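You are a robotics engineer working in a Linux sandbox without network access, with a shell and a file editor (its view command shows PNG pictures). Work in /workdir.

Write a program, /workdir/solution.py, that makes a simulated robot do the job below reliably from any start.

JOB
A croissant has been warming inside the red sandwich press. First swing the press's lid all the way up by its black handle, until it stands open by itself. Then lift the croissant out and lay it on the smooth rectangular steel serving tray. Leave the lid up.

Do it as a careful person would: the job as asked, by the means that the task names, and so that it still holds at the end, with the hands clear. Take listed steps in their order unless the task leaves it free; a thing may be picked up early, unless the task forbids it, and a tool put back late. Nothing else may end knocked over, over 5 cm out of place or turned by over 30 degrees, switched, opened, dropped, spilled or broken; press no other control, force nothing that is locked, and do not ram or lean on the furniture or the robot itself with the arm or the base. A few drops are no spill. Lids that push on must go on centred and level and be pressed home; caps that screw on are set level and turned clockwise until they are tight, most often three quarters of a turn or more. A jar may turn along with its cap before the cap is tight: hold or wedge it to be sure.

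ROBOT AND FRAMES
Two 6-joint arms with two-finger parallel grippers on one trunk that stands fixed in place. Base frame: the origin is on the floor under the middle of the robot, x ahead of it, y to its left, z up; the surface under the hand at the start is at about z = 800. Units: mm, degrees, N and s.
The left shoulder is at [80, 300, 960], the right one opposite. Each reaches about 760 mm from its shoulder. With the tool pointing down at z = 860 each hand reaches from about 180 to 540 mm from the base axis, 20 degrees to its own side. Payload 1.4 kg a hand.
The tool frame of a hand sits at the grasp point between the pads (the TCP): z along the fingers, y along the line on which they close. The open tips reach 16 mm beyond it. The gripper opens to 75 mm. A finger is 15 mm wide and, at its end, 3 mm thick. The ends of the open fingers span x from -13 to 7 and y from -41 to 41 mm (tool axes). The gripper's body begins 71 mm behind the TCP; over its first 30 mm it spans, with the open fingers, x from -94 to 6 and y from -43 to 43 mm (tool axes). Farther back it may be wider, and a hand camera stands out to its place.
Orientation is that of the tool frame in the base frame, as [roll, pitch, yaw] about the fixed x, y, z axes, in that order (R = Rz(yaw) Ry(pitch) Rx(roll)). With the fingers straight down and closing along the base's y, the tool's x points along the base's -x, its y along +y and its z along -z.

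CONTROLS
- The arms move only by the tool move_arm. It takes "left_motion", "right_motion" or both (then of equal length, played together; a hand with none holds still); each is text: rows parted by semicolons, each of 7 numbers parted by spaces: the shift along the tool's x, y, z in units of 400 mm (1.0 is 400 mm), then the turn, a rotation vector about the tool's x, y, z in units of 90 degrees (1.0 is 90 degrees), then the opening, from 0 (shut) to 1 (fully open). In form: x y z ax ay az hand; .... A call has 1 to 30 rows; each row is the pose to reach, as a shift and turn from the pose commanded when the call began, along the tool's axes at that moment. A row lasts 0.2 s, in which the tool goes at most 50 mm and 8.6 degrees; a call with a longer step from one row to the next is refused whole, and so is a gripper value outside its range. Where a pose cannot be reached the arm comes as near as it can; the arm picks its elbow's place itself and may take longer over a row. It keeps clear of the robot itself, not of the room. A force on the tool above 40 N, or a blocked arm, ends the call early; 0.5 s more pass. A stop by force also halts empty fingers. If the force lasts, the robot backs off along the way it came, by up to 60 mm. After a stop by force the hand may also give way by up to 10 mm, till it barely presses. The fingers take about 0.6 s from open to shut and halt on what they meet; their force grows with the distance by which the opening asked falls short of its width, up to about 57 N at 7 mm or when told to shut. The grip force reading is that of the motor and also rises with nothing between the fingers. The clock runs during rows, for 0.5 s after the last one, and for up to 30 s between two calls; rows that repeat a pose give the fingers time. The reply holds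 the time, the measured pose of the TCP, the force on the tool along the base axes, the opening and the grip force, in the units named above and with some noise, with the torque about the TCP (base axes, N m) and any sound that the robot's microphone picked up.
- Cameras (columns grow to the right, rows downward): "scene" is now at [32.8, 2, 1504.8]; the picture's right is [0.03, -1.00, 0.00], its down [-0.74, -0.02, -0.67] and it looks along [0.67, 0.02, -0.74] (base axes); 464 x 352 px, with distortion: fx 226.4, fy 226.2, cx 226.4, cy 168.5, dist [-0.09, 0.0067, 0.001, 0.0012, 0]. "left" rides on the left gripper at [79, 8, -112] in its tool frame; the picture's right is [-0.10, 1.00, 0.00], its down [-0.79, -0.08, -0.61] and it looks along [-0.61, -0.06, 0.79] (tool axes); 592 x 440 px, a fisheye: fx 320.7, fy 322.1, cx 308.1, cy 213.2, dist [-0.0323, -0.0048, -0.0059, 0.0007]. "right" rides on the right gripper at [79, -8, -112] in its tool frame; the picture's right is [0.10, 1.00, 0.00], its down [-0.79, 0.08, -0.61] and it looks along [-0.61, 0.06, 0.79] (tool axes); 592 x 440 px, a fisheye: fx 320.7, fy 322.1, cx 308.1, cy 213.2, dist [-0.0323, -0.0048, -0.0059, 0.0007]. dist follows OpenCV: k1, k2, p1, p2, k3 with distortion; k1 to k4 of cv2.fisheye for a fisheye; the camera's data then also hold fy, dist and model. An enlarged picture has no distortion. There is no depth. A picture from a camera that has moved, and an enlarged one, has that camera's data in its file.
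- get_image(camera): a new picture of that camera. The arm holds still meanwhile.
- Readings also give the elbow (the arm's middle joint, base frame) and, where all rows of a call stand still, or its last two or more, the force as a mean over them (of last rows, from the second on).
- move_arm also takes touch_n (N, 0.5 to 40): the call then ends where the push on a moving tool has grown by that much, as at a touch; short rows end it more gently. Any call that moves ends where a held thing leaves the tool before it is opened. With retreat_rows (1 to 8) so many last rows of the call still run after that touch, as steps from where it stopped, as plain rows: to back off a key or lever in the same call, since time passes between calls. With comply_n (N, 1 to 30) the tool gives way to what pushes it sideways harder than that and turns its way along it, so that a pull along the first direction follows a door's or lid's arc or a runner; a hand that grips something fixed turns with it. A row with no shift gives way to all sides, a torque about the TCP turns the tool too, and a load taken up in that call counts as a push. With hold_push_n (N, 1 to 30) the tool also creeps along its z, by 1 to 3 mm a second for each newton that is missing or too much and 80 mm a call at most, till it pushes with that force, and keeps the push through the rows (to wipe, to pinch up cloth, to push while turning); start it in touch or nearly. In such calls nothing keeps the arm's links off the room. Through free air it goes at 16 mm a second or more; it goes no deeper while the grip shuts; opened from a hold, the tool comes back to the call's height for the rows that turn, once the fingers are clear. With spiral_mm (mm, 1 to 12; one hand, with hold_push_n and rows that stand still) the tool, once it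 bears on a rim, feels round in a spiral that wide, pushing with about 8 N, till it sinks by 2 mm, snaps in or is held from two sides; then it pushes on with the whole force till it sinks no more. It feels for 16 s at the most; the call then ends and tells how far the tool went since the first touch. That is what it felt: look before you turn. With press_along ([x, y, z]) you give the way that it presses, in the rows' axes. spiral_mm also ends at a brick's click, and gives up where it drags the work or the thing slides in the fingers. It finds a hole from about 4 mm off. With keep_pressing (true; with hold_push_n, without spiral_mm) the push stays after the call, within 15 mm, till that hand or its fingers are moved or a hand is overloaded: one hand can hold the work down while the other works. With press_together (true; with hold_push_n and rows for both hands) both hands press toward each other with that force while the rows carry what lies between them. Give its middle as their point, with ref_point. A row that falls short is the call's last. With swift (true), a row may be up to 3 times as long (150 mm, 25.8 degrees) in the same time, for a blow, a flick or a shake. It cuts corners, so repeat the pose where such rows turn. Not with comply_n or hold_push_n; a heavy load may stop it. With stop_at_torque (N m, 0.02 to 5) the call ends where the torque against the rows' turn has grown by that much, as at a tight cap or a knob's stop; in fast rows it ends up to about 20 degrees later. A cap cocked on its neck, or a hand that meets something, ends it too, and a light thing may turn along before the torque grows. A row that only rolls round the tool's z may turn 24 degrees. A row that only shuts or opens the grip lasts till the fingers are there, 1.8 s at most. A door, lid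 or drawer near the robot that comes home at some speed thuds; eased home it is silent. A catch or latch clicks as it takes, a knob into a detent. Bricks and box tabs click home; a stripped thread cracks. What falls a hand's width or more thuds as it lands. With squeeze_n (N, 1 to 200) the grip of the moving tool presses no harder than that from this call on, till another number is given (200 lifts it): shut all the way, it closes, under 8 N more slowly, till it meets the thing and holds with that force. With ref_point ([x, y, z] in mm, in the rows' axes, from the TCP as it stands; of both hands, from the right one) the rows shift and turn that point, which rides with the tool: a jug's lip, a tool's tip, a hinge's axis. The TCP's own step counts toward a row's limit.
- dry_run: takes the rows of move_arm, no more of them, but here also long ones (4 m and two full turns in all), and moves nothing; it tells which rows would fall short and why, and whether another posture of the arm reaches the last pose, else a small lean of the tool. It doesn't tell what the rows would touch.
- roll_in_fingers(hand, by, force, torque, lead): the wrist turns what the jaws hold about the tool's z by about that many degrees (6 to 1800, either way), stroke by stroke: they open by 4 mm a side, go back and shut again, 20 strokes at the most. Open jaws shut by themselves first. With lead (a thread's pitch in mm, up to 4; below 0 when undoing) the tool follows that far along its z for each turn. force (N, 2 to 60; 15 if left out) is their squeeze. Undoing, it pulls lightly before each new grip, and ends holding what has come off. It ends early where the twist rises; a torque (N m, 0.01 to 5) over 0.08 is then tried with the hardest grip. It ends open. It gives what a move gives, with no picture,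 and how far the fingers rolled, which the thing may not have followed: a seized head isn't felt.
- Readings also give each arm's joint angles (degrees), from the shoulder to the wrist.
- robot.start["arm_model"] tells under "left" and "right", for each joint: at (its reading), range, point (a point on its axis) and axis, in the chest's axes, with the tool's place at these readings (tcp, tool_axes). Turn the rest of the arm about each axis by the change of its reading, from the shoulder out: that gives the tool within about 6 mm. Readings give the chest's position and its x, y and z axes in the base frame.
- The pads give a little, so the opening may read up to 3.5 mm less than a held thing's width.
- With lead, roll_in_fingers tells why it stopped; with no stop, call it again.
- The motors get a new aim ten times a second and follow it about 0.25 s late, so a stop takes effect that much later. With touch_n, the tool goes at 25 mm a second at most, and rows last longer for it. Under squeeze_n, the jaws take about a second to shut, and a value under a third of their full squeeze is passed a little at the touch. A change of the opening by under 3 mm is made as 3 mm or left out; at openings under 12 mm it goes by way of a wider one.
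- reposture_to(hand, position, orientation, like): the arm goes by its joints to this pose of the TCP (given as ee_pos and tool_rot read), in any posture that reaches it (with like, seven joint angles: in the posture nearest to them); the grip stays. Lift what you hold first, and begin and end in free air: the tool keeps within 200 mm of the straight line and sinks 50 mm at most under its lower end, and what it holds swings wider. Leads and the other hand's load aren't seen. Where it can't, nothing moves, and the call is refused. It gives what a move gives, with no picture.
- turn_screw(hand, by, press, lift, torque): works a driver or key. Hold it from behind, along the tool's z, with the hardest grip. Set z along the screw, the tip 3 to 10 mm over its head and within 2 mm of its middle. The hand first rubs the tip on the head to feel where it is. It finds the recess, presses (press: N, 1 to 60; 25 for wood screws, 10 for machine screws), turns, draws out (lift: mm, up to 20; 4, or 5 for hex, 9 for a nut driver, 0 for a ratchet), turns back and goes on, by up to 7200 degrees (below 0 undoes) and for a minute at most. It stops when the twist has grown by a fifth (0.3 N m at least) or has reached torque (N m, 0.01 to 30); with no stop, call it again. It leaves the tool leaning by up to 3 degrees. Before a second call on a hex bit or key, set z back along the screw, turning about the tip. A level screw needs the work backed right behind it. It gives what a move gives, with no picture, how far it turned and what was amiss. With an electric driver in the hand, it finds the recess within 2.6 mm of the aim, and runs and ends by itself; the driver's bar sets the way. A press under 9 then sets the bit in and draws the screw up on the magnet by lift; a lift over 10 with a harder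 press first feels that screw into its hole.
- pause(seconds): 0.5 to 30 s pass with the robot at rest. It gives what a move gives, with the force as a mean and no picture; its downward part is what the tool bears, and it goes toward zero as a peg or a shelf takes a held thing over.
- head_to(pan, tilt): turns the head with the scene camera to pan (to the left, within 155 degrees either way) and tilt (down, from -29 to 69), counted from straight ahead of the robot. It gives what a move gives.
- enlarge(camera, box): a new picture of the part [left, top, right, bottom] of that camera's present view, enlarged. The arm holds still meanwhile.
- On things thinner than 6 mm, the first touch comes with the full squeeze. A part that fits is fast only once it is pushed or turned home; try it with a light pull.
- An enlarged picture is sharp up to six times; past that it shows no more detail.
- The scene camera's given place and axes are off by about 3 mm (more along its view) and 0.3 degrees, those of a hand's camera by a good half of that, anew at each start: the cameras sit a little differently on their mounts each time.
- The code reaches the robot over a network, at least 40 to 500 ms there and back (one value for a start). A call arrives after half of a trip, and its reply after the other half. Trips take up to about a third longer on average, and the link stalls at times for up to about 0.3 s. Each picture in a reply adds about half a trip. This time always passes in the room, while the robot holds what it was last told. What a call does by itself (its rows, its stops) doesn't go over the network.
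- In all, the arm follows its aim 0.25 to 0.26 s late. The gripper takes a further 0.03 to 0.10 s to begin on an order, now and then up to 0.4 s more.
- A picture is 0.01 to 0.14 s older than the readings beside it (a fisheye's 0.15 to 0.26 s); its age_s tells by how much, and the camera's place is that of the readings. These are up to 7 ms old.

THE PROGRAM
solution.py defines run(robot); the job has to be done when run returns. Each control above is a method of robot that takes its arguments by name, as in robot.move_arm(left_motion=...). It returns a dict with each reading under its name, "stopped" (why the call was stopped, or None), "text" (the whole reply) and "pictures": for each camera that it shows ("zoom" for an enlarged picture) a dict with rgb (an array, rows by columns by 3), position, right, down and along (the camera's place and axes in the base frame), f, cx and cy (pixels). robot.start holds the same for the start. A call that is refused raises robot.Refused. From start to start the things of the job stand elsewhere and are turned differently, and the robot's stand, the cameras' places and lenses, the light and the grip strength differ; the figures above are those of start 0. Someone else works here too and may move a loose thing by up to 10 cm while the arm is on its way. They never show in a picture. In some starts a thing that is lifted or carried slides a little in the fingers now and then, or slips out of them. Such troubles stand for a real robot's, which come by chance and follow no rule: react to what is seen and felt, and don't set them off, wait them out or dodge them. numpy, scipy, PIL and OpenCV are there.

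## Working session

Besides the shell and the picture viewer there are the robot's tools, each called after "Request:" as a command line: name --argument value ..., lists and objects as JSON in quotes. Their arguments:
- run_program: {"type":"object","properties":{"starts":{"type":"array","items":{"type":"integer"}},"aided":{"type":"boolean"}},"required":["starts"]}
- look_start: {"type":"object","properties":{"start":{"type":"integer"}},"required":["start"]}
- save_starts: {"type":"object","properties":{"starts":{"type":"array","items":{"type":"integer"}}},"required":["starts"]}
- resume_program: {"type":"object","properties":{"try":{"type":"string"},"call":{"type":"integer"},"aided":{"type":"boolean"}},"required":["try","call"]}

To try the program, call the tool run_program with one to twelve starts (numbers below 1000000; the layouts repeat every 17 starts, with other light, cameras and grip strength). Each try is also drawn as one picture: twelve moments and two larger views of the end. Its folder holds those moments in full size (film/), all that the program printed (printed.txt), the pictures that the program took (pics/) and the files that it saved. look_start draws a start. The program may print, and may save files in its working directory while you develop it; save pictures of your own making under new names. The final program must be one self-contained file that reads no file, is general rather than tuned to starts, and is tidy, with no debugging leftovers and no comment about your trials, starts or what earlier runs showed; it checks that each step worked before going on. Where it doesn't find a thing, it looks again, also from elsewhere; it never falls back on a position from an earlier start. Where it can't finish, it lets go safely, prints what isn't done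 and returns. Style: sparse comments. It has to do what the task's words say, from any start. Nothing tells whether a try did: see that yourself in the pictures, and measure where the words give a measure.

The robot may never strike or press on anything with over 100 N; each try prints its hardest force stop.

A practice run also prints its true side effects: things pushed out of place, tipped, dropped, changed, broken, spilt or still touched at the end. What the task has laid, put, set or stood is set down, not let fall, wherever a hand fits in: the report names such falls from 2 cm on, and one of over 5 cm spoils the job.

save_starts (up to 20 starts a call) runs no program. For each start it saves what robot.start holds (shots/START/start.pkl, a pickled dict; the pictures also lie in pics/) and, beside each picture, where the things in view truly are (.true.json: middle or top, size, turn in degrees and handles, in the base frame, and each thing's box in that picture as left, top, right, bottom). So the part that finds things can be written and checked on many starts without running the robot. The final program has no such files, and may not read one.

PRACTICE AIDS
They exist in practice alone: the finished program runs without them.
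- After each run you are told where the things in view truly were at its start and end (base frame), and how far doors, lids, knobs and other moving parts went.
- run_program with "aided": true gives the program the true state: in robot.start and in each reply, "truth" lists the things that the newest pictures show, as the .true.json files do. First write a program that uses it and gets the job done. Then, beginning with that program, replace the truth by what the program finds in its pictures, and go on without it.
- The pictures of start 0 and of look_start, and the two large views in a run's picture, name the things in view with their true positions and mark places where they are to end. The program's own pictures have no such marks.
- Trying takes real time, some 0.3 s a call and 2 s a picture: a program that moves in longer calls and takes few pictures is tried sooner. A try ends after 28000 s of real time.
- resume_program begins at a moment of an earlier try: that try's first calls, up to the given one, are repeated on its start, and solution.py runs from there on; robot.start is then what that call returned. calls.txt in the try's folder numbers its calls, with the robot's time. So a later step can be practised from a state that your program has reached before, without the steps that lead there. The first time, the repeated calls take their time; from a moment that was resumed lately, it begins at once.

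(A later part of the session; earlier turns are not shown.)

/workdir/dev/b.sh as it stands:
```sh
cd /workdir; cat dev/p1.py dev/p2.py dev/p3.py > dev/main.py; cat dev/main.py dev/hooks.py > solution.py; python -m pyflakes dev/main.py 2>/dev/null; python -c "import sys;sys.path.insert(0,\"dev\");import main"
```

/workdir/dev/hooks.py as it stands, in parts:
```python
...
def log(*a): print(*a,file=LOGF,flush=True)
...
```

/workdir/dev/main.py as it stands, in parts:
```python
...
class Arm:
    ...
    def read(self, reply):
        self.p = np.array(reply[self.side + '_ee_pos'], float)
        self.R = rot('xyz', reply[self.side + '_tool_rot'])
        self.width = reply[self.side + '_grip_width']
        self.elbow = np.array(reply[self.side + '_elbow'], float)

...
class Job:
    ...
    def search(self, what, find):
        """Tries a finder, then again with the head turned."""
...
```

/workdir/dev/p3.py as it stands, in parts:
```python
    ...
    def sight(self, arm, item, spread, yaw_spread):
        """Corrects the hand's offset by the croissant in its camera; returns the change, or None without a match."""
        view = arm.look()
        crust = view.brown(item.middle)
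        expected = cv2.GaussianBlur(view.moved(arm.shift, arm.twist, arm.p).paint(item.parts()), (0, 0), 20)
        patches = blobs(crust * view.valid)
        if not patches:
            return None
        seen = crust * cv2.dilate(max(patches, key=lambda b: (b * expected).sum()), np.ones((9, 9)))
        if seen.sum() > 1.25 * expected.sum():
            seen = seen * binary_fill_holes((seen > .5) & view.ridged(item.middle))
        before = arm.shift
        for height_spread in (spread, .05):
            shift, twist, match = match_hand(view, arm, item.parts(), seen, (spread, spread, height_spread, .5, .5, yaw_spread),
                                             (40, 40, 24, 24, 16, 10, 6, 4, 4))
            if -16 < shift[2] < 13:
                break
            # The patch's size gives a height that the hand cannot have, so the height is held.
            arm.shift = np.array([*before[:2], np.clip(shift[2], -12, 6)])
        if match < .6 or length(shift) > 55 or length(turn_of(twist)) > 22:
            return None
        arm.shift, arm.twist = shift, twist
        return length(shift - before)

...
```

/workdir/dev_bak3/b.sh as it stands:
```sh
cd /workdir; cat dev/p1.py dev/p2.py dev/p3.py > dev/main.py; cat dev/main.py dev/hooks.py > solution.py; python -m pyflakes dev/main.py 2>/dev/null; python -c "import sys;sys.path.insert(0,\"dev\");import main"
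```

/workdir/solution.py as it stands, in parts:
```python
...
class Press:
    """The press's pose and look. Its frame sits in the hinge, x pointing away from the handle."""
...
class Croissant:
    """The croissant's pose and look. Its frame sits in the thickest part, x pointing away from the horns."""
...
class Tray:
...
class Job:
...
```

Request:
run_program --starts '[55,59,63,51,53,60,61,62]' --aided true

```text
start 55: the program ran to its end; ended at 172 s after 111 calls; force stops 0; side effects: none; picture: runs/019_start55/film.png
truly, at the start (base frame, mm): sandwich press plate middle [595.0, 190.0, 903.0], turned to 4.3 degrees (shut 0.0, open 100.0); wholemeal croissant middle [567.0, 190.0, 869.0]; serving tray middle [539.0, -157.0, 807.0], turned -81.0 degrees; ham and cheese sandwich middle [390.0, 430.0, 815.0]; syrup bottle middle [520.0, -370.0, 920.0], turned -180.0 degrees; sandwich press switch middle [479.0, 80.0, 828.0], turned to -7.0 degrees (shut -7.0, open 7.0); sandwich press middle [616.0, 190.0, 834.0], turned -90.0 degrees
truly, at the end (base frame, mm): sandwich press plate middle [779.0, 190.0, 1006.0], turned to 100.0 degrees (shut 0.0, open 100.0); wholemeal croissant middle [520.0, -158.0, 820.0]; serving tray middle [539.0, -157.0, 807.0], turned -81.0 degrees; ham and cheese sandwich middle [390.0, 430.0, 815.0]; syrup bottle middle [520.0, -370.0, 920.0], turned -180.0 degrees; sandwich press switch middle [479.0, 80.0, 828.0], turned to -7.0 degrees (shut -7.0, open 7.0); sandwich press middle [616.0, 190.0, 834.0], turned -90.0 degrees; cream key middle [615.0, 565.0, 1085.0], slid to -0.0 (shut 0.0, open 4.0)
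truly, parts that move: sandwich press plate turns from 0 (shut) to 100 (open) degrees: 4.3 at the start, 4.3 to 100 on the way, 100 at the end; sandwich press switch turns from -7 (shut) to 7 (open) degrees: -7 at the start, -7 to -7 on the way, -7 at the end; cream key slides from 0 (shut) to 4 (open) mm: -0 at the start, -0 to -0 on the way, -0 at the end; cream well lid turns from 0 (shut) to 88 (open) degrees: -0 at the start, -0 to -0 on the way, -0 at the end
Done: the lid stands open and the croissant lies on the tray.

start 59: the program ran to its end; ended at 132 s after 102 calls; force stops 0; side effects: none; picture: runs/019_start59/film.png
truly, at the start (base frame, mm): sandwich press plate middle [545.0, 190.0, 903.0], turned to 4.3 degrees (shut 0.0, open 100.0); wholemeal croissant middle [517.0, 190.0, 869.0]; serving tray middle [557.0, -123.0, 807.0], turned 177.0 degrees; ham and cheese sandwich middle [340.0, 430.0, 815.0]; syrup bottle middle [470.0, -370.0, 920.0], turned -180.0 degrees; sandwich press switch middle [429.0, 80.0, 828.0], turned to -7.0 degrees (shut -7.0, open 7.0); sandwich press middle [566.0, 190.0, 834.0], turned -90.0 degrees; cream key middle [565.0, 565.0, 1085.0], slid to -0.0 (shut 0.0, open 4.0)
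truly, at the end (base frame, mm): sandwich press plate middle [729.0, 190.0, 1006.0], turned to 100.0 degrees (shut 0.0, open 100.0); wholemeal croissant middle [547.0, -120.0, 822.0]; serving tray middle [557.0, -123.0, 807.0], turned 177.0 degrees; ham and cheese sandwich middle [340.0, 430.0, 815.0]; syrup bottle middle [470.0, -370.0, 920.0], turned -180.0 degrees; sandwich press switch middle [429.0, 80.0, 828.0], turned to -7.0 degrees (shut -7.0, open 7.0); cream key middle [565.0, 565.0, 1085.0], slid to -0.0 (shut 0.0, open 4.0); sandwich press middle [566.0, 190.0, 834.0], turned -90.0 degrees
truly, parts that move: sandwich press plate turns from 0 (shut) to 100 (open) degrees: 4.3 at the start, 4.3 to 100 on the way, 100 at the end; sandwich press switch turns from -7 (shut) to 7 (open) degrees: -7 at the start, -7 to -7 on the way, -7 at the end; cream key slides from 0 (shut) to 4 (open) mm: -0 at the start, -0 to -0 on the way, -0 at the end; cream well lid turns from 0 (shut) to 88 (open) degrees: -0 at the start, -0 to -0 on the way, -0 at the end
Done: the lid stands open and the croissant lies on the tray.

start 63: the program ran to its end; ended at 135 s after 106 calls; force stops 0; side effects: none; picture: runs/019_start63/film.png
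truly, at the start (base frame, mm): sandwich press plate middle [545.0, 190.0, 903.0], turned to 4.3 degrees (shut 0.0, open 100.0); wholemeal croissant middle [517.0, 190.0, 869.0]; serving tray middle [358.0, -129.0, 807.0], turned -7.0 degrees; ham and cheese sandwich middle [340.0, 430.0, 815.0]; syrup bottle middle [470.0, -370.0, 920.0], turned -180.0 degrees; sandwich press switch middle [429.0, 80.0, 828.0], turned to -7.0 degrees (shut -7.0, open 7.0); sandwich press middle [566.0, 190.0, 834.0], turned -90.0 degrees; cream key middle [565.0, 565.0, 1085.0], slid to -0.0 (shut 0.0, open 4.0)
truly, at the end (base frame, mm): sandwich press plate middle [730.0, 190.0, 1006.0], turned to 100.0 degrees (shut 0.0, open 100.0); wholemeal croissant middle [351.0, -116.0, 820.0]; serving tray middle [352.0, -136.0, 807.0], turned -4.0 degrees; ham and cheese sandwich middle [340.0, 430.0, 815.0]; syrup bottle middle [470.0, -370.0, 920.0], turned -180.0 degrees; sandwich press switch middle [430.0, 80.0, 828.0], turned to -7.0 degrees (shut -7.0, open 7.0); sandwich press middle [566.0, 190.0, 834.0], turned -90.0 degrees; cream key middle [565.0, 565.0, 1085.0], slid to -0.0 (shut 0.0, open 4.0)
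truly, parts that move: sandwich press plate turns from 0 (shut) to 100 (open) degrees: 4.3 at the start, 4 to 100 on the way, 100 at the end; sandwich press switch turns from -7 (shut) to 7 (open) degrees: -7 at the start, -7 to -7 on the way, -7 at the end; cream key slides from 0 (shut) to 4 (open) mm: -0 at the start, -0 to -0 on the way, -0 at the end; cream well lid turns from 0 (shut) to 88 (open) degrees: -0 at the start, -0 to -0 on the way, -0 at the end
Done: the lid stands open and the croissant lies on the tray.

start 51: the program ran to its end; ended at 142 s after 109 calls; force stops 0; side effects: none; picture: runs/019_start51/film.png
truly, at the start (base frame, mm): sandwich press plate middle [545.0, 140.0, 903.0], turned to 4.3 degrees (shut 0.0, open 100.0); serving tray middle [503.0, -198.0, 807.0], turned -142.0 degrees; ham and cheese sandwich middle [340.0, 380.0, 815.0]; syrup bottle middle [470.0, -420.0, 920.0], turned -180.0 degrees; sandwich press switch middle [429.0, 30.0, 828.0], turned to -7.0 degrees (shut -7.0, open 7.0); sandwich press middle [566.0, 140.0, 834.0], turned -90.0 degrees; cream key middle [565.0, 515.0, 1085.0], slid to -0.0 (shut 0.0, open 4.0); power switch of the cream whipper middle [559.0, 645.0, 1000.0], turned to 90.0 degrees (shut 0.0, open 90.0); highball middle [742.0, -320.0, 1145.0], turned -105.0 degrees
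truly, at the end (base frame, mm): sandwich press plate middle [729.0, 140.0, 1006.0], turned to 100.0 degrees (shut 0.0, open 100.0); wholemeal croissant middle [485.0, -184.0, 819.0]; serving tray middle [499.0, -197.0, 807.0], turned -142.0 degrees; ham and cheese sandwich middle [340.0, 380.0, 815.0]; syrup bottle middle [470.0, -420.0, 920.0], turned -180.0 degrees; cream key middle [565.0, 515.0, 1085.0], slid to -0.0 (shut 0.0, open 4.0); sandwich press switch middle [429.0, 30.0, 828.0], turned to -7.0 degrees (shut -7.0, open 7.0); power switch of the cream whipper middle [559.0, 645.0, 1000.0], turned to 90.0 degrees (shut 0.0, open 90.0); sandwich press middle [566.0, 140.0, 834.0], turned -90.0 degrees
truly, parts that move: sandwich press plate turns from 0 (shut) to 100 (open) degrees: 4.3 at the start, 4.3 to 100 on the way, 100 at the end; sandwich press switch turns from -7 (shut) to 7 (open) degrees: -7 at the start, -7 to -7 on the way, -7 at the end; cream key slides from 0 (shut) to 4 (open) mm: -0 at the start, -0 to -0 on the way, -0 at the end; power switch of the cream whipper turns from 0 (shut) to 90 (open) degrees: 90 at the start, 90 to 90 on the way, 90 at the end; cream well lid turns from 0 (shut) to 88 (open) degrees: -0 at the start, -0 to -0 on the way, -0 at the end
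Done: the lid stands open and the croissant lies on the tray.

start 53: the program ran to its end; ended at 144 s after 108 calls; force stops 0; side effects: none; picture: runs/019_start53/film.png
truly, at the start (base frame, mm): sandwich press plate middle [595.0, 190.0, 903.0], turned to 4.3 degrees (shut 0.0, open 100.0); wholemeal croissant middle [567.0, 190.0, 869.0]; serving tray middle [455.0, -155.0, 807.0], turned 116.0 degrees; ham and cheese sandwich middle [390.0, 430.0, 815.0]; syrup bottle middle [520.0, -370.0, 920.0], turned -180.0 degrees; sandwich press switch middle [479.0, 80.0, 828.0], turned to -7.0 degrees (shut -7.0, open 7.0); sandwich press middle [616.0, 190.0, 834.0], turned -90.0 degrees
truly, at the end (base frame, mm): sandwich press plate middle [779.0, 190.0, 1006.0], turned to 100.0 degrees (shut 0.0, open 100.0); wholemeal croissant middle [445.0, -146.0, 820.0]; serving tray middle [444.0, -156.0, 807.0], turned 119.0 degrees; ham and cheese sandwich middle [390.0, 430.0, 815.0]; syrup bottle middle [520.0, -370.0, 920.0], turned -180.0 degrees; sandwich press switch middle [479.0, 80.0, 828.0], turned to -7.0 degrees (shut -7.0, open 7.0); sandwich press middle [616.0, 190.0, 834.0], turned -90.0 degrees; cream key middle [615.0, 565.0, 1085.0], slid to -0.0 (shut 0.0, open 4.0)
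truly, parts that move: sandwich press plate turns from 0 (shut) to 100 (open) degrees: 4.3 at the start, 4.3 to 100 on the way, 100 at the end; sandwich press switch turns from -7 (shut) to 7 (open) degrees: -7 at the start, -7 to -7 on the way, -7 at the end; cream key slides from 0 (shut) to 4 (open) mm: -0 at the start, -0 to -0 on the way, -0 at the end; cream well lid turns from 0 (shut) to 88 (open) degrees: -0 at the start, -0 to -0 on the way, -0 at the end
Done: the lid stands open and the croissant lies on the tray.

start 60: the program ran to its end; ended at 169 s after 105 calls; force stops 0; side effects: none; picture: runs/019_start60/film.png
truly, at the start (base frame, mm): sandwich press plate middle [545.0, 190.0, 903.0], turned to 4.3 degrees (shut 0.0, open 100.0); wholemeal croissant middle [517.0, 190.0, 869.0]; serving tray middle [403.0, -143.0, 807.0], turned -167.0 degrees; ham and cheese sandwich middle [340.0, 430.0, 815.0]; syrup bottle middle [470.0, -370.0, 920.0], turned -180.0 degrees; sandwich press switch middle [429.0, 80.0, 828.0], turned to -7.0 degrees (shut -7.0, open 7.0); sandwich press middle [566.0, 190.0, 834.0], turned -90.0 degrees; cream key middle [565.0, 565.0, 1085.0], slid to -0.0 (shut 0.0, open 4.0)
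truly, at the end (base frame, mm): sandwich press plate middle [729.0, 190.0, 1006.0], turned to 100.0 degrees (shut 0.0, open 100.0); wholemeal croissant middle [408.0, -152.0, 819.0]; serving tray middle [399.0, -143.0, 807.0], turned -167.0 degrees; ham and cheese sandwich middle [340.0, 430.0, 815.0]; syrup bottle middle [470.0, -370.0, 920.0], turned -180.0 degrees; sandwich press switch middle [429.0, 80.0, 828.0], turned to -7.0 degrees (shut -7.0, open 7.0); sandwich press middle [566.0, 190.0, 834.0], turned -90.0 degrees; cream key middle [565.0, 565.0, 1085.0], slid to -0.0 (shut 0.0, open 4.0)
truly, parts that move: sandwich press plate turns from 0 (shut) to 100 (open) degrees: 4.3 at the start, 4.2 to 100 on the way, 100 at the end; sandwich press switch turns from -7 (shut) to 7 (open) degrees: -7 at the start, -7 to -7 on the way, -7 at the end; cream key slides from 0 (shut) to 4 (open) mm: -0 at the start, -0 to -0 on the way, -0 at the end; cream well lid turns from 0 (shut) to 88 (open) degrees: -0 at the start, -0 to -0 on the way, -0 at the end
Done: the lid stands open and the croissant lies on the tray.

start 61: the program ran to its end; ended at 177 s after 100 calls; force stops 0; side effects: none; picture: runs/019_start61/film.png
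truly, at the start (base frame, mm): sandwich press plate middle [545.0, 190.0, 903.0], turned to 4.3 degrees (shut 0.0, open 100.0); wholemeal croissant middle [517.0, 190.0, 869.0]; serving tray middle [539.0, -169.0, 807.0], turned -68.0 degrees; ham and cheese sandwich middle [340.0, 430.0, 815.0]; syrup bottle middle [470.0, -370.0, 920.0], turned -180.0 degrees; sandwich press switch middle [429.0, 80.0, 828.0], turned to -7.0 degrees (shut -7.0, open 7.0); sandwich press middle [566.0, 190.0, 834.0], turned -90.0 degrees; cream key middle [565.0, 565.0, 1085.0], slid to -0.0 (shut 0.0, open 4.0)
truly, at the end (base frame, mm): sandwich press plate middle [729.0, 190.0, 1006.0], turned to 100.0 degrees (shut 0.0, open 100.0); wholemeal croissant middle [541.0, -154.0, 822.0]; serving tray middle [539.0, -169.0, 807.0], turned -68.0 degrees; ham and cheese sandwich middle [340.0, 430.0, 815.0]; syrup bottle middle [470.0, -370.0, 920.0], turned -180.0 degrees; sandwich press switch middle [429.0, 80.0, 828.0], turned to -7.0 degrees (shut -7.0, open 7.0); sandwich press middle [566.0, 190.0, 834.0], turned -90.0 degrees; cream key middle [565.0, 565.0, 1085.0], slid to -0.0 (shut 0.0, open 4.0)
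truly, parts that move: sandwich press plate turns from 0 (shut) to 100 (open) degrees: 4.3 at the start, 3.6 to 100 on the way, 100 at the end; sandwich press switch turns from -7 (shut) to 7 (open) degrees: -7 at the start, -7 to -7 on the way, -7 at the end; cream key slides from 0 (shut) to 4 (open) mm: -0 at the start, -0 to -0 on the way, -0 at the end; cream well lid turns from 0 (shut) to 88 (open) degrees: -0 at the start, -0 to -0 on the way, -0 at the end
Done: the lid stands open and the croissant lies on the tray.

start 62: the program ran to its end; ended at 114 s after 85 calls; force stops 0; side effects: none; picture: runs/019_start62/film.png
truly, at the start (base frame, mm): sandwich press plate middle [595.0, 140.0, 903.0], turned to 4.3 degrees (shut 0.0, open 100.0); wholemeal croissant middle [567.0, 140.0, 869.0]; serving tray middle [517.0, -160.0, 807.0], turned -78.0 degrees; ham and cheese sandwich middle [390.0, 380.0, 815.0]; syrup bottle middle [520.0, -420.0, 920.0], turned -180.0 degrees; sandwich press switch middle [479.0, 30.0, 828.0], turned to -7.0 degrees (shut -7.0, open 7.0); sandwich press middle [616.0, 140.0, 834.0], turned -90.0 degrees; cream key middle [615.0, 515.0, 1085.0], slid to -0.0 (shut 0.0, open 4.0)
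truly, at the end (base frame, mm): sandwich press plate middle [782.0, 138.0, 1006.0], turned to 100.0 degrees (shut 0.0, open 100.0); wholemeal croissant middle [514.0, -182.0, 819.0]; serving tray middle [517.0, -160.0, 807.0], turned -78.0 degrees; ham and cheese sandwich middle [390.0, 380.0, 815.0]; syrup bottle middle [520.0, -420.0, 920.0], turned -180.0 degrees; cream key middle [615.0, 515.0, 1085.0], slid to -0.0 (shut 0.0, open 4.0); sandwich press switch middle [479.0, 34.0, 828.0], turned to -7.0 degrees (shut -7.0, open 7.0)
truly, parts that move: sandwich press plate turns from 0 (shut) to 100 (open) degrees: 4.3 at the start, 3.8 to 100 on the way, 100 at the end; sandwich press switch turns from -7 (shut) to 7 (open) degrees: -7 at the start, -7 to -7 on the way, -7 at the end; cream key slides from 0 (shut) to 4 (open) mm: -0 at the start, -0 to -0 on the way, -0 at the end; cream well lid turns from 0 (shut) to 88 (open) degrees: -0 at the start, -0 to -0 on the way, -0 at the end
Done: the lid stands open and the croissant lies on the tray.
```

```bash
cd /workdir; cat > dev/sum.py <<'EOF'
import re,sys,glob
for d in sorted(sum([glob.glob('/workdir/runs/'+a+'_*') for a in sys.argv[1:]],[])):
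    t=open(d+'/log.txt').read(); F={}
    for m in re.finditer(r'^[lr] (\S+) t\d+ .*F \[(.*?)\]',t,re.M):
        f=sum(float(x)**2 for x in m[2].split())**.5; k='lid' if re.search('handle|swing|raise',m[1]) else 'pick' if 'pick' in m[1] else 'set' if 'set_down' in m[1] else 'other'
        F[k]=max(F.get(k,0),round(f))
    print(d[-12:],'picks',t.count('bottles'),'handle looks',t.count('pic',0,t.find('swing'))if 'swing' in t else '-','reach',t.count('short by'),F,'TROUBLE' if 'TROUBLE' in t else '')
EOF
python dev/sum.py 019; sed -n 1,75p runs/019_start62/log.txt | cut -c1-190
```

```text
/019_start51 picks 2 handle looks 8 reach 0 {'other': 10, 'lid': 11, 'pick': 14, 'set': 8} 
/019_start53 picks 2 handle looks 8 reach 0 {'other': 7, 'lid': 16, 'pick': 14, 'set': 7} 
/019_start55 picks 2 handle looks 8 reach 0 {'other': 7, 'lid': 15, 'pick': 13, 'set': 10} 
/019_start59 picks 2 handle looks 8 reach 0 {'other': 7, 'lid': 14, 'pick': 14, 'set': 10} 
/019_start60 picks 2 handle looks 8 reach 0 {'other': 5, 'lid': 14, 'pick': 11, 'set': 8} 
/019_start61 picks 2 handle looks 8 reach 0 {'other': 7, 'lid': 13, 'pick': 15, 'set': 6} 
/019_start62 picks 1 handle looks 8 reach 0 {'other': 11, 'lid': 18, 'pick': 15, 'set': 11} 
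/019_start63 picks 2 handle looks 8 reach 0 {'other': 13, 'lid': 12, 'pick': 13, 'set': 6} 
  pic 0 start ('ess plate', [733.0, 140.0, 871.0], 4.3) ('croissant', [567.0, 140.0, 869.0], '') ('ving tray', [517.0, -160.0, 807.0], -78.0)
r withdraw.travel t3 p [ 156.9 -436.9  928.4] lead [ 3.1 -3.1  1.6] [-0.3 -0.6 -0.1] F [-2.  3. -2.] w 74.9 sl 46  
l withdraw.travel t6 p [232.7 382.2 958.7] lead [-2.7 -2.2  1.3] [-0.1  0.1  0.1] F [5. 1. 3.] w 74.9 sl 40  
  pic 1 do.face
  pic 2 search.spot_press
    match_press [741.2 145.9   0.2   4. ] 0.91
  pic 3 spot_press.track_press
    match_press [736.1 142.7   0.2   4.6] 0.94
l take_handle.travel t14 p [379.  182.  980.1] lead [-0.8 -0.3 -2.8] [-0.1  0.1  0.1] F [-2.  1.  3.] w 53.0 sl 30  
  pic 4 see_press.track_press
    match_press [736.4 142.9   0.2   4.5] 0.94
  pic 5 open_lid.take_handle
    match_hand [ 15.9   5.7 -25.6] [0.9 6.8 0.9] 0.93
l take_handle.travel t15 p [ 362.8  178.1 1001.6] lead [-0.2 -2.   1.1] [ 0.2 -0.4 -0.2] F [ 2. -1.  2.] w 53.0 sl 31  
  pic 6 see_press.track_press
    match_press [736.  142.9   0.2   4.5] 0.94
  pic 7 open_lid.take_handle
    match_hand [ 19.    0.8 -26.8] [1.4 7.1 2.2] 0.92
l <genexpr>.steer t17 p [384.9 181.6 955. ] lead [-0.3  0.7 -4.4] [ 0.4  0.5 -0.3] F [-2. -0.  3.] w 53.0 sl 25  
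l <genexpr>.steer t18 p [384.7 182.8 949. ] lead [-0.4  1.2 -3.4] [ 0.3  0.5 -0.1] F [-0.  1. -1.] w 53.0 sl 24  
l <genexpr>.steer t20 p [427.3 183.  927.1] lead [ 2.2 -1.2 -0.4] [-0.   0.   0.1] F [-4. -2. -2.] w 53.0 sl 35  
l open_lid.take_handle t23 p [429.4 182.5 929.1] lead [ 0.1 -0.7 -2.4] [ 0.3  0.4 -0.2] F [-2.  0.  1.] w 20.9 sl 35  
l raise_lid.swing t24 p [434.3 182.3 950.2] lead [ 5.4 -1.6 23.4] [-0.1 -3.8 -0.5] F [  9.  -3. -11.] w 20.9 sl 42  
l raise_lid.swing t26 p [439.3 183.3 971.2] lead [11.5 -3.3 43.1] [-0.5 -7.8 -0.8] F [  4.  -4. -10.] w 20.9 sl 44  
l raise_lid.swing t27 p [445.2 183.7 988.8] lead [18.7 -4.9 60.5] [ -1.1 -11.4  -1.1] F [-2. -1. -9.] w 21.1 sl 45  
l raise_lid.swing t28 p [ 457.1  186.  1010.4] lead [20.5 -8.4 68.7] [ -2.4 -13.2  -1.4] F [-9.  2. -5.] w 20.9 sl 46  
l raise_lid.swing t30 p [ 477.9  185.4 1051.5] lead [ 13.7 -10.3  54.9] [ -3.  -10.1  -2. ] F [-7.  4. -4.] w 20.4 sl 46  
l raise_lid.swing t32 p [ 504.3  184.4 1086.4] lead [  9.8 -10.7  45.8] [-3.4 -8.3 -1.8] F [-6.  3. -4.] w 20.4 sl 45  
l raise_lid.swing t33 p [ 536.5  183.7 1117.9] lead [  7.8 -10.2  37.7] [-3.5 -6.8 -1.4] F [-7.  3. -4.] w 20.2 sl 45  
l raise_lid.swing t35 p [ 574.9  182.9 1146.7] lead [ 7.  -8.4 28.1] [-3.5 -5.2 -0.8] F [-8.  2. -4.] w 19.9 sl 45  
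l raise_lid.swing t37 p [ 620.2  182.2 1171.1] lead [ 6.2 -4.5 14.2] [-2.  -3.  -0.4] F [-9.  2. -4.] w 19.9 sl 48  
l raise_lid.swing t38 p [ 668.5  182.8 1191.3] lead [ 5.5 -1.9  0.4] [-0.6 -1.1 -0.3] F [-9.  2. -2.] w 20.4 sl 51  
l raise_lid.swing t39 p [ 699.3  182.6 1200.6] lead [ 4.6 -0.6 -5.4] [-0.3 -0.1 -0.3] F [-9.  2. -1.] w 20.4 sl 54  
  pic 8 see_press.track_press ('ess plate', [736.0, 139.0, 871.0], 80.6) ('croissant', [571.0, 142.0, 873.0], '')
    match_press [741.9 142.5  -1.5  82.9] 0.81
l raise_lid.swing t41 p [ 746.2  187.6 1207.8] lead [ 3.4 -6.6 -9.1] [-1.   0.5 -1.3] F [-10.   2.  -0.] w 20.4 sl 38  
l raise_lid.swing t42 p [ 763.9  192.5 1208.1] lead [  2.  -11.9 -10.3] [-1.3  0.8 -2. ] F [-17.   3.  -3.] w 20.2 sl 24  
  pic 9 see_press.track_press ('ess plate', [736.0, 139.0, 871.0], 93.2)
    match_press [740.5 142.1  -1.4  94.3] 0.8
l raise_lid.swing t44 p [ 780.3  199.5 1208.4] lead [  0.7 -19.6 -12.3] [-1.4  1.4 -2.8] F [-17.   4.  -2.] w 20.2 sl 10  
  pic 10 see_press.track_press ('ess plate', [736.0, 139.0, 871.0], 95.6)
    match_press [739.9 142.2  -1.4  96.9] 0.8
l open_lid.release_handle t46 p [ 778.9  182.2 1205.7] lead [ 2.1 -2.3 -9.6] [-0.1  1.  -0.5] F [-0.  0.  1.] w 49.2 sl 10  
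l release_handle.withdraw t47 p [ 706.4  181.  1154.2] lead [-4.5  2.8 10.9] [-0.2 -1.2  0.1] F [12. -1. -0.] w 49.2 sl 57  
l withdraw.travel t55 p [231.6 381.2 961.6] lead [-1.6 -1.2 -1.6] [-0.2  0.7 -0.1] F [ 2. -1. -0.] w 74.9 sl 40  
  pic 11 see_press.track_press ('ess plate', [736.0, 139.0, 871.0], 100.0) ('croissant', [571.0, 142.0, 873.0], '')
    match_press [739.5 142.7  -1.1 103. ] 0.78
  pic 12 search.spot_croissant
    match_croissant [577.1 145.7 873.   -2.3] 0.86
  pic 13 search.spot_croissant
    match_croissant [576.8 144.8 873.   -1.8] 0.95
  pic 14 spot_tray.tray_match
    match_tray [ 522.9 -162.2] 102.0 0.6
  pic 15 serve.move_croissant
    bottles [ 527.7 -420.2]
    plan_pick left 81 [575.3 146.7 883.2] [ 14.9 -17.8 -97.3] [ -5.8 -98.3  17.2]
    plan_lay left 505 [ 502.5 -171.7  834.5] [ 27.6 -42.7 -86.1] [-47.4 -84.   26.4]
    plan_pick left 231 [574.3 148.3 885.2] [ 19.3 -26.5 -94.5] [  8.4  96.4 -25.3]
    plan_lay left 474 [ 501.9 -159.4  837.1] [ 11.  -53.7 -83.7] [ 91.3  38.6 -12.8]
    plan_pick right 1280 [561.9 125.3 897.7] [ 42.7  56.  -70.9] [ 43.5 -81.5 -38.2]
    plan_lay right 17 [ 500.5 -169.6  845.7] [ 70.2  -6.8 -70.9] [-46.4 -79.9 -38.2]
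    plan_pick right 755 [566.2 127.8 895.7] [ 35.1  56.3 -74.8] [-39.3  81.4  42.8]
    plan_lay right 172 [ 508.6 -183.8  843.7] [ 53.8  38.8 -74.8] [-5.6 90.2 42.8]
    plan_pick left 81 [575.3 146.7 883.2] [ 14.9 -17.8 -97.3] [ -5.8 -98.3  17.2]
l pick.travel t63 p [564.9 148.  959.1] lead [-0.9 -3.6 -5.2] [-0.1  0.9  0.2] F [-14.   2.  -4.] w 74.9 sl 10  
  pic 16 pick.sight
    match_hand [-25.4  -5.3 -10.6] [ 0.1  0.1 -0.7] 0.94
    plan_pick left 225 [573.2 147.5 886.9] [ 24.9 -18.2 -95.1] [ -7.6 -98.3  16.8]
l pick.steer t64 p [586.8 157.7 932.8] lead [0.1 1.5 4.9] [-0.  -0.6 -0.1] F [ 6. -2.  1.] w 74.9 sl 21  
l pick.steer t65 p [587.6 162.1 935.7] lead [-0.1  0.4  9.5] [-0.1 -1.2 -0.3] F [ 6. -0.  0.] w 74.9 sl 22  
  pic 17 pick.sight
    match_hand [-17.3  -6.3 -10.8] [ 0.1  0.2 -0.7] 0.94
l pick.steer t66 p [578.8 159.5 944.9] lead [0.3 2.8 5.1] [ 0.  -0.7  0. ] F [12. -2.  3.] w 74.9 sl 30  
l pick.steer t67 p [578.6 163.5 940.7] lead [0.9 1.3 4.9] [ 0.1 -0.6  0. ] F [-4. -1. -2.] w 74.9 sl 30  
  pic 18 pick.sight
```

```bash
cd /workdir; python - <<'EOF'
def sub(f,a,b):
    s=open(f).read(); assert s.count(a)==1,(f,a,s.count(a)); open(f,'w').write(s.replace(a,b))
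sub('dev/p3.py','if -16 < shift[2] < 13:','if match > .87 or -16 < shift[2] < 13:')
sub('dev/p3.py','np.clip(shift[2], -12, 6)','np.clip(shift[2], -12, 8)')
EOF
cat > dev/sim_move.py <<'EOF'
import os
N=int(os.getcwd().split('start')[-1]) if 'start' in os.getcwd() else 0
MODE=N%4; K=N//4%3
log('MODE',MODE,K)
def once(name,change,times=1):
    f=getattr(Job,name); n=[0]
    def g(s,*a):
        r=f(s,*a); n[0]+=1
        return change(s,r,*a) if n[0]<=times else r
    setattr(Job,name,g)
if MODE==0:
    d=[(70,-70),(-90,20),(10,45)][K]
    once('spot_tray',lambda s,r:Tray(r.middle[:2]+d,r.yaw+10))
    once('recheck_tray',lambda s,r,t:t)
if MODE==1:
    d=[(-20,45),(30,-85),(-35,-15)][K]
    once('spot_croissant',lambda s,r:Croissant(*(r.middle+[*d,0]),[15,-25,0][K]))
if MODE==2:
    d=[(0,90,0,0),(-60,-70,8,0),(30,30,-10,0)][K]
    def ch(s,r,*a): s.press=Press(*(r.state+d)); return s.press
    once('see_press',ch)
if MODE==3:
    f0=Job.plan_lay
    def pl(s,arm,grip,roll,tray):
        if arm.side=='left' and tray.middle[1]<-60: return None
        return f0(s,arm,grip,roll,tray)
    Job.plan_lay=pl
    f1=Job.plan_pick
    def pp(s,arm,item,side): return None if arm.side=='right' and item.middle[2]>850 else f1(s,arm,item,side)
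    Job.plan_pick=pp
EOF
sh dev/b.sh; cat dev/sim_move.py >> solution.py; python -c "import solution"; rm -f log.txt
```

```text
(no output)
```

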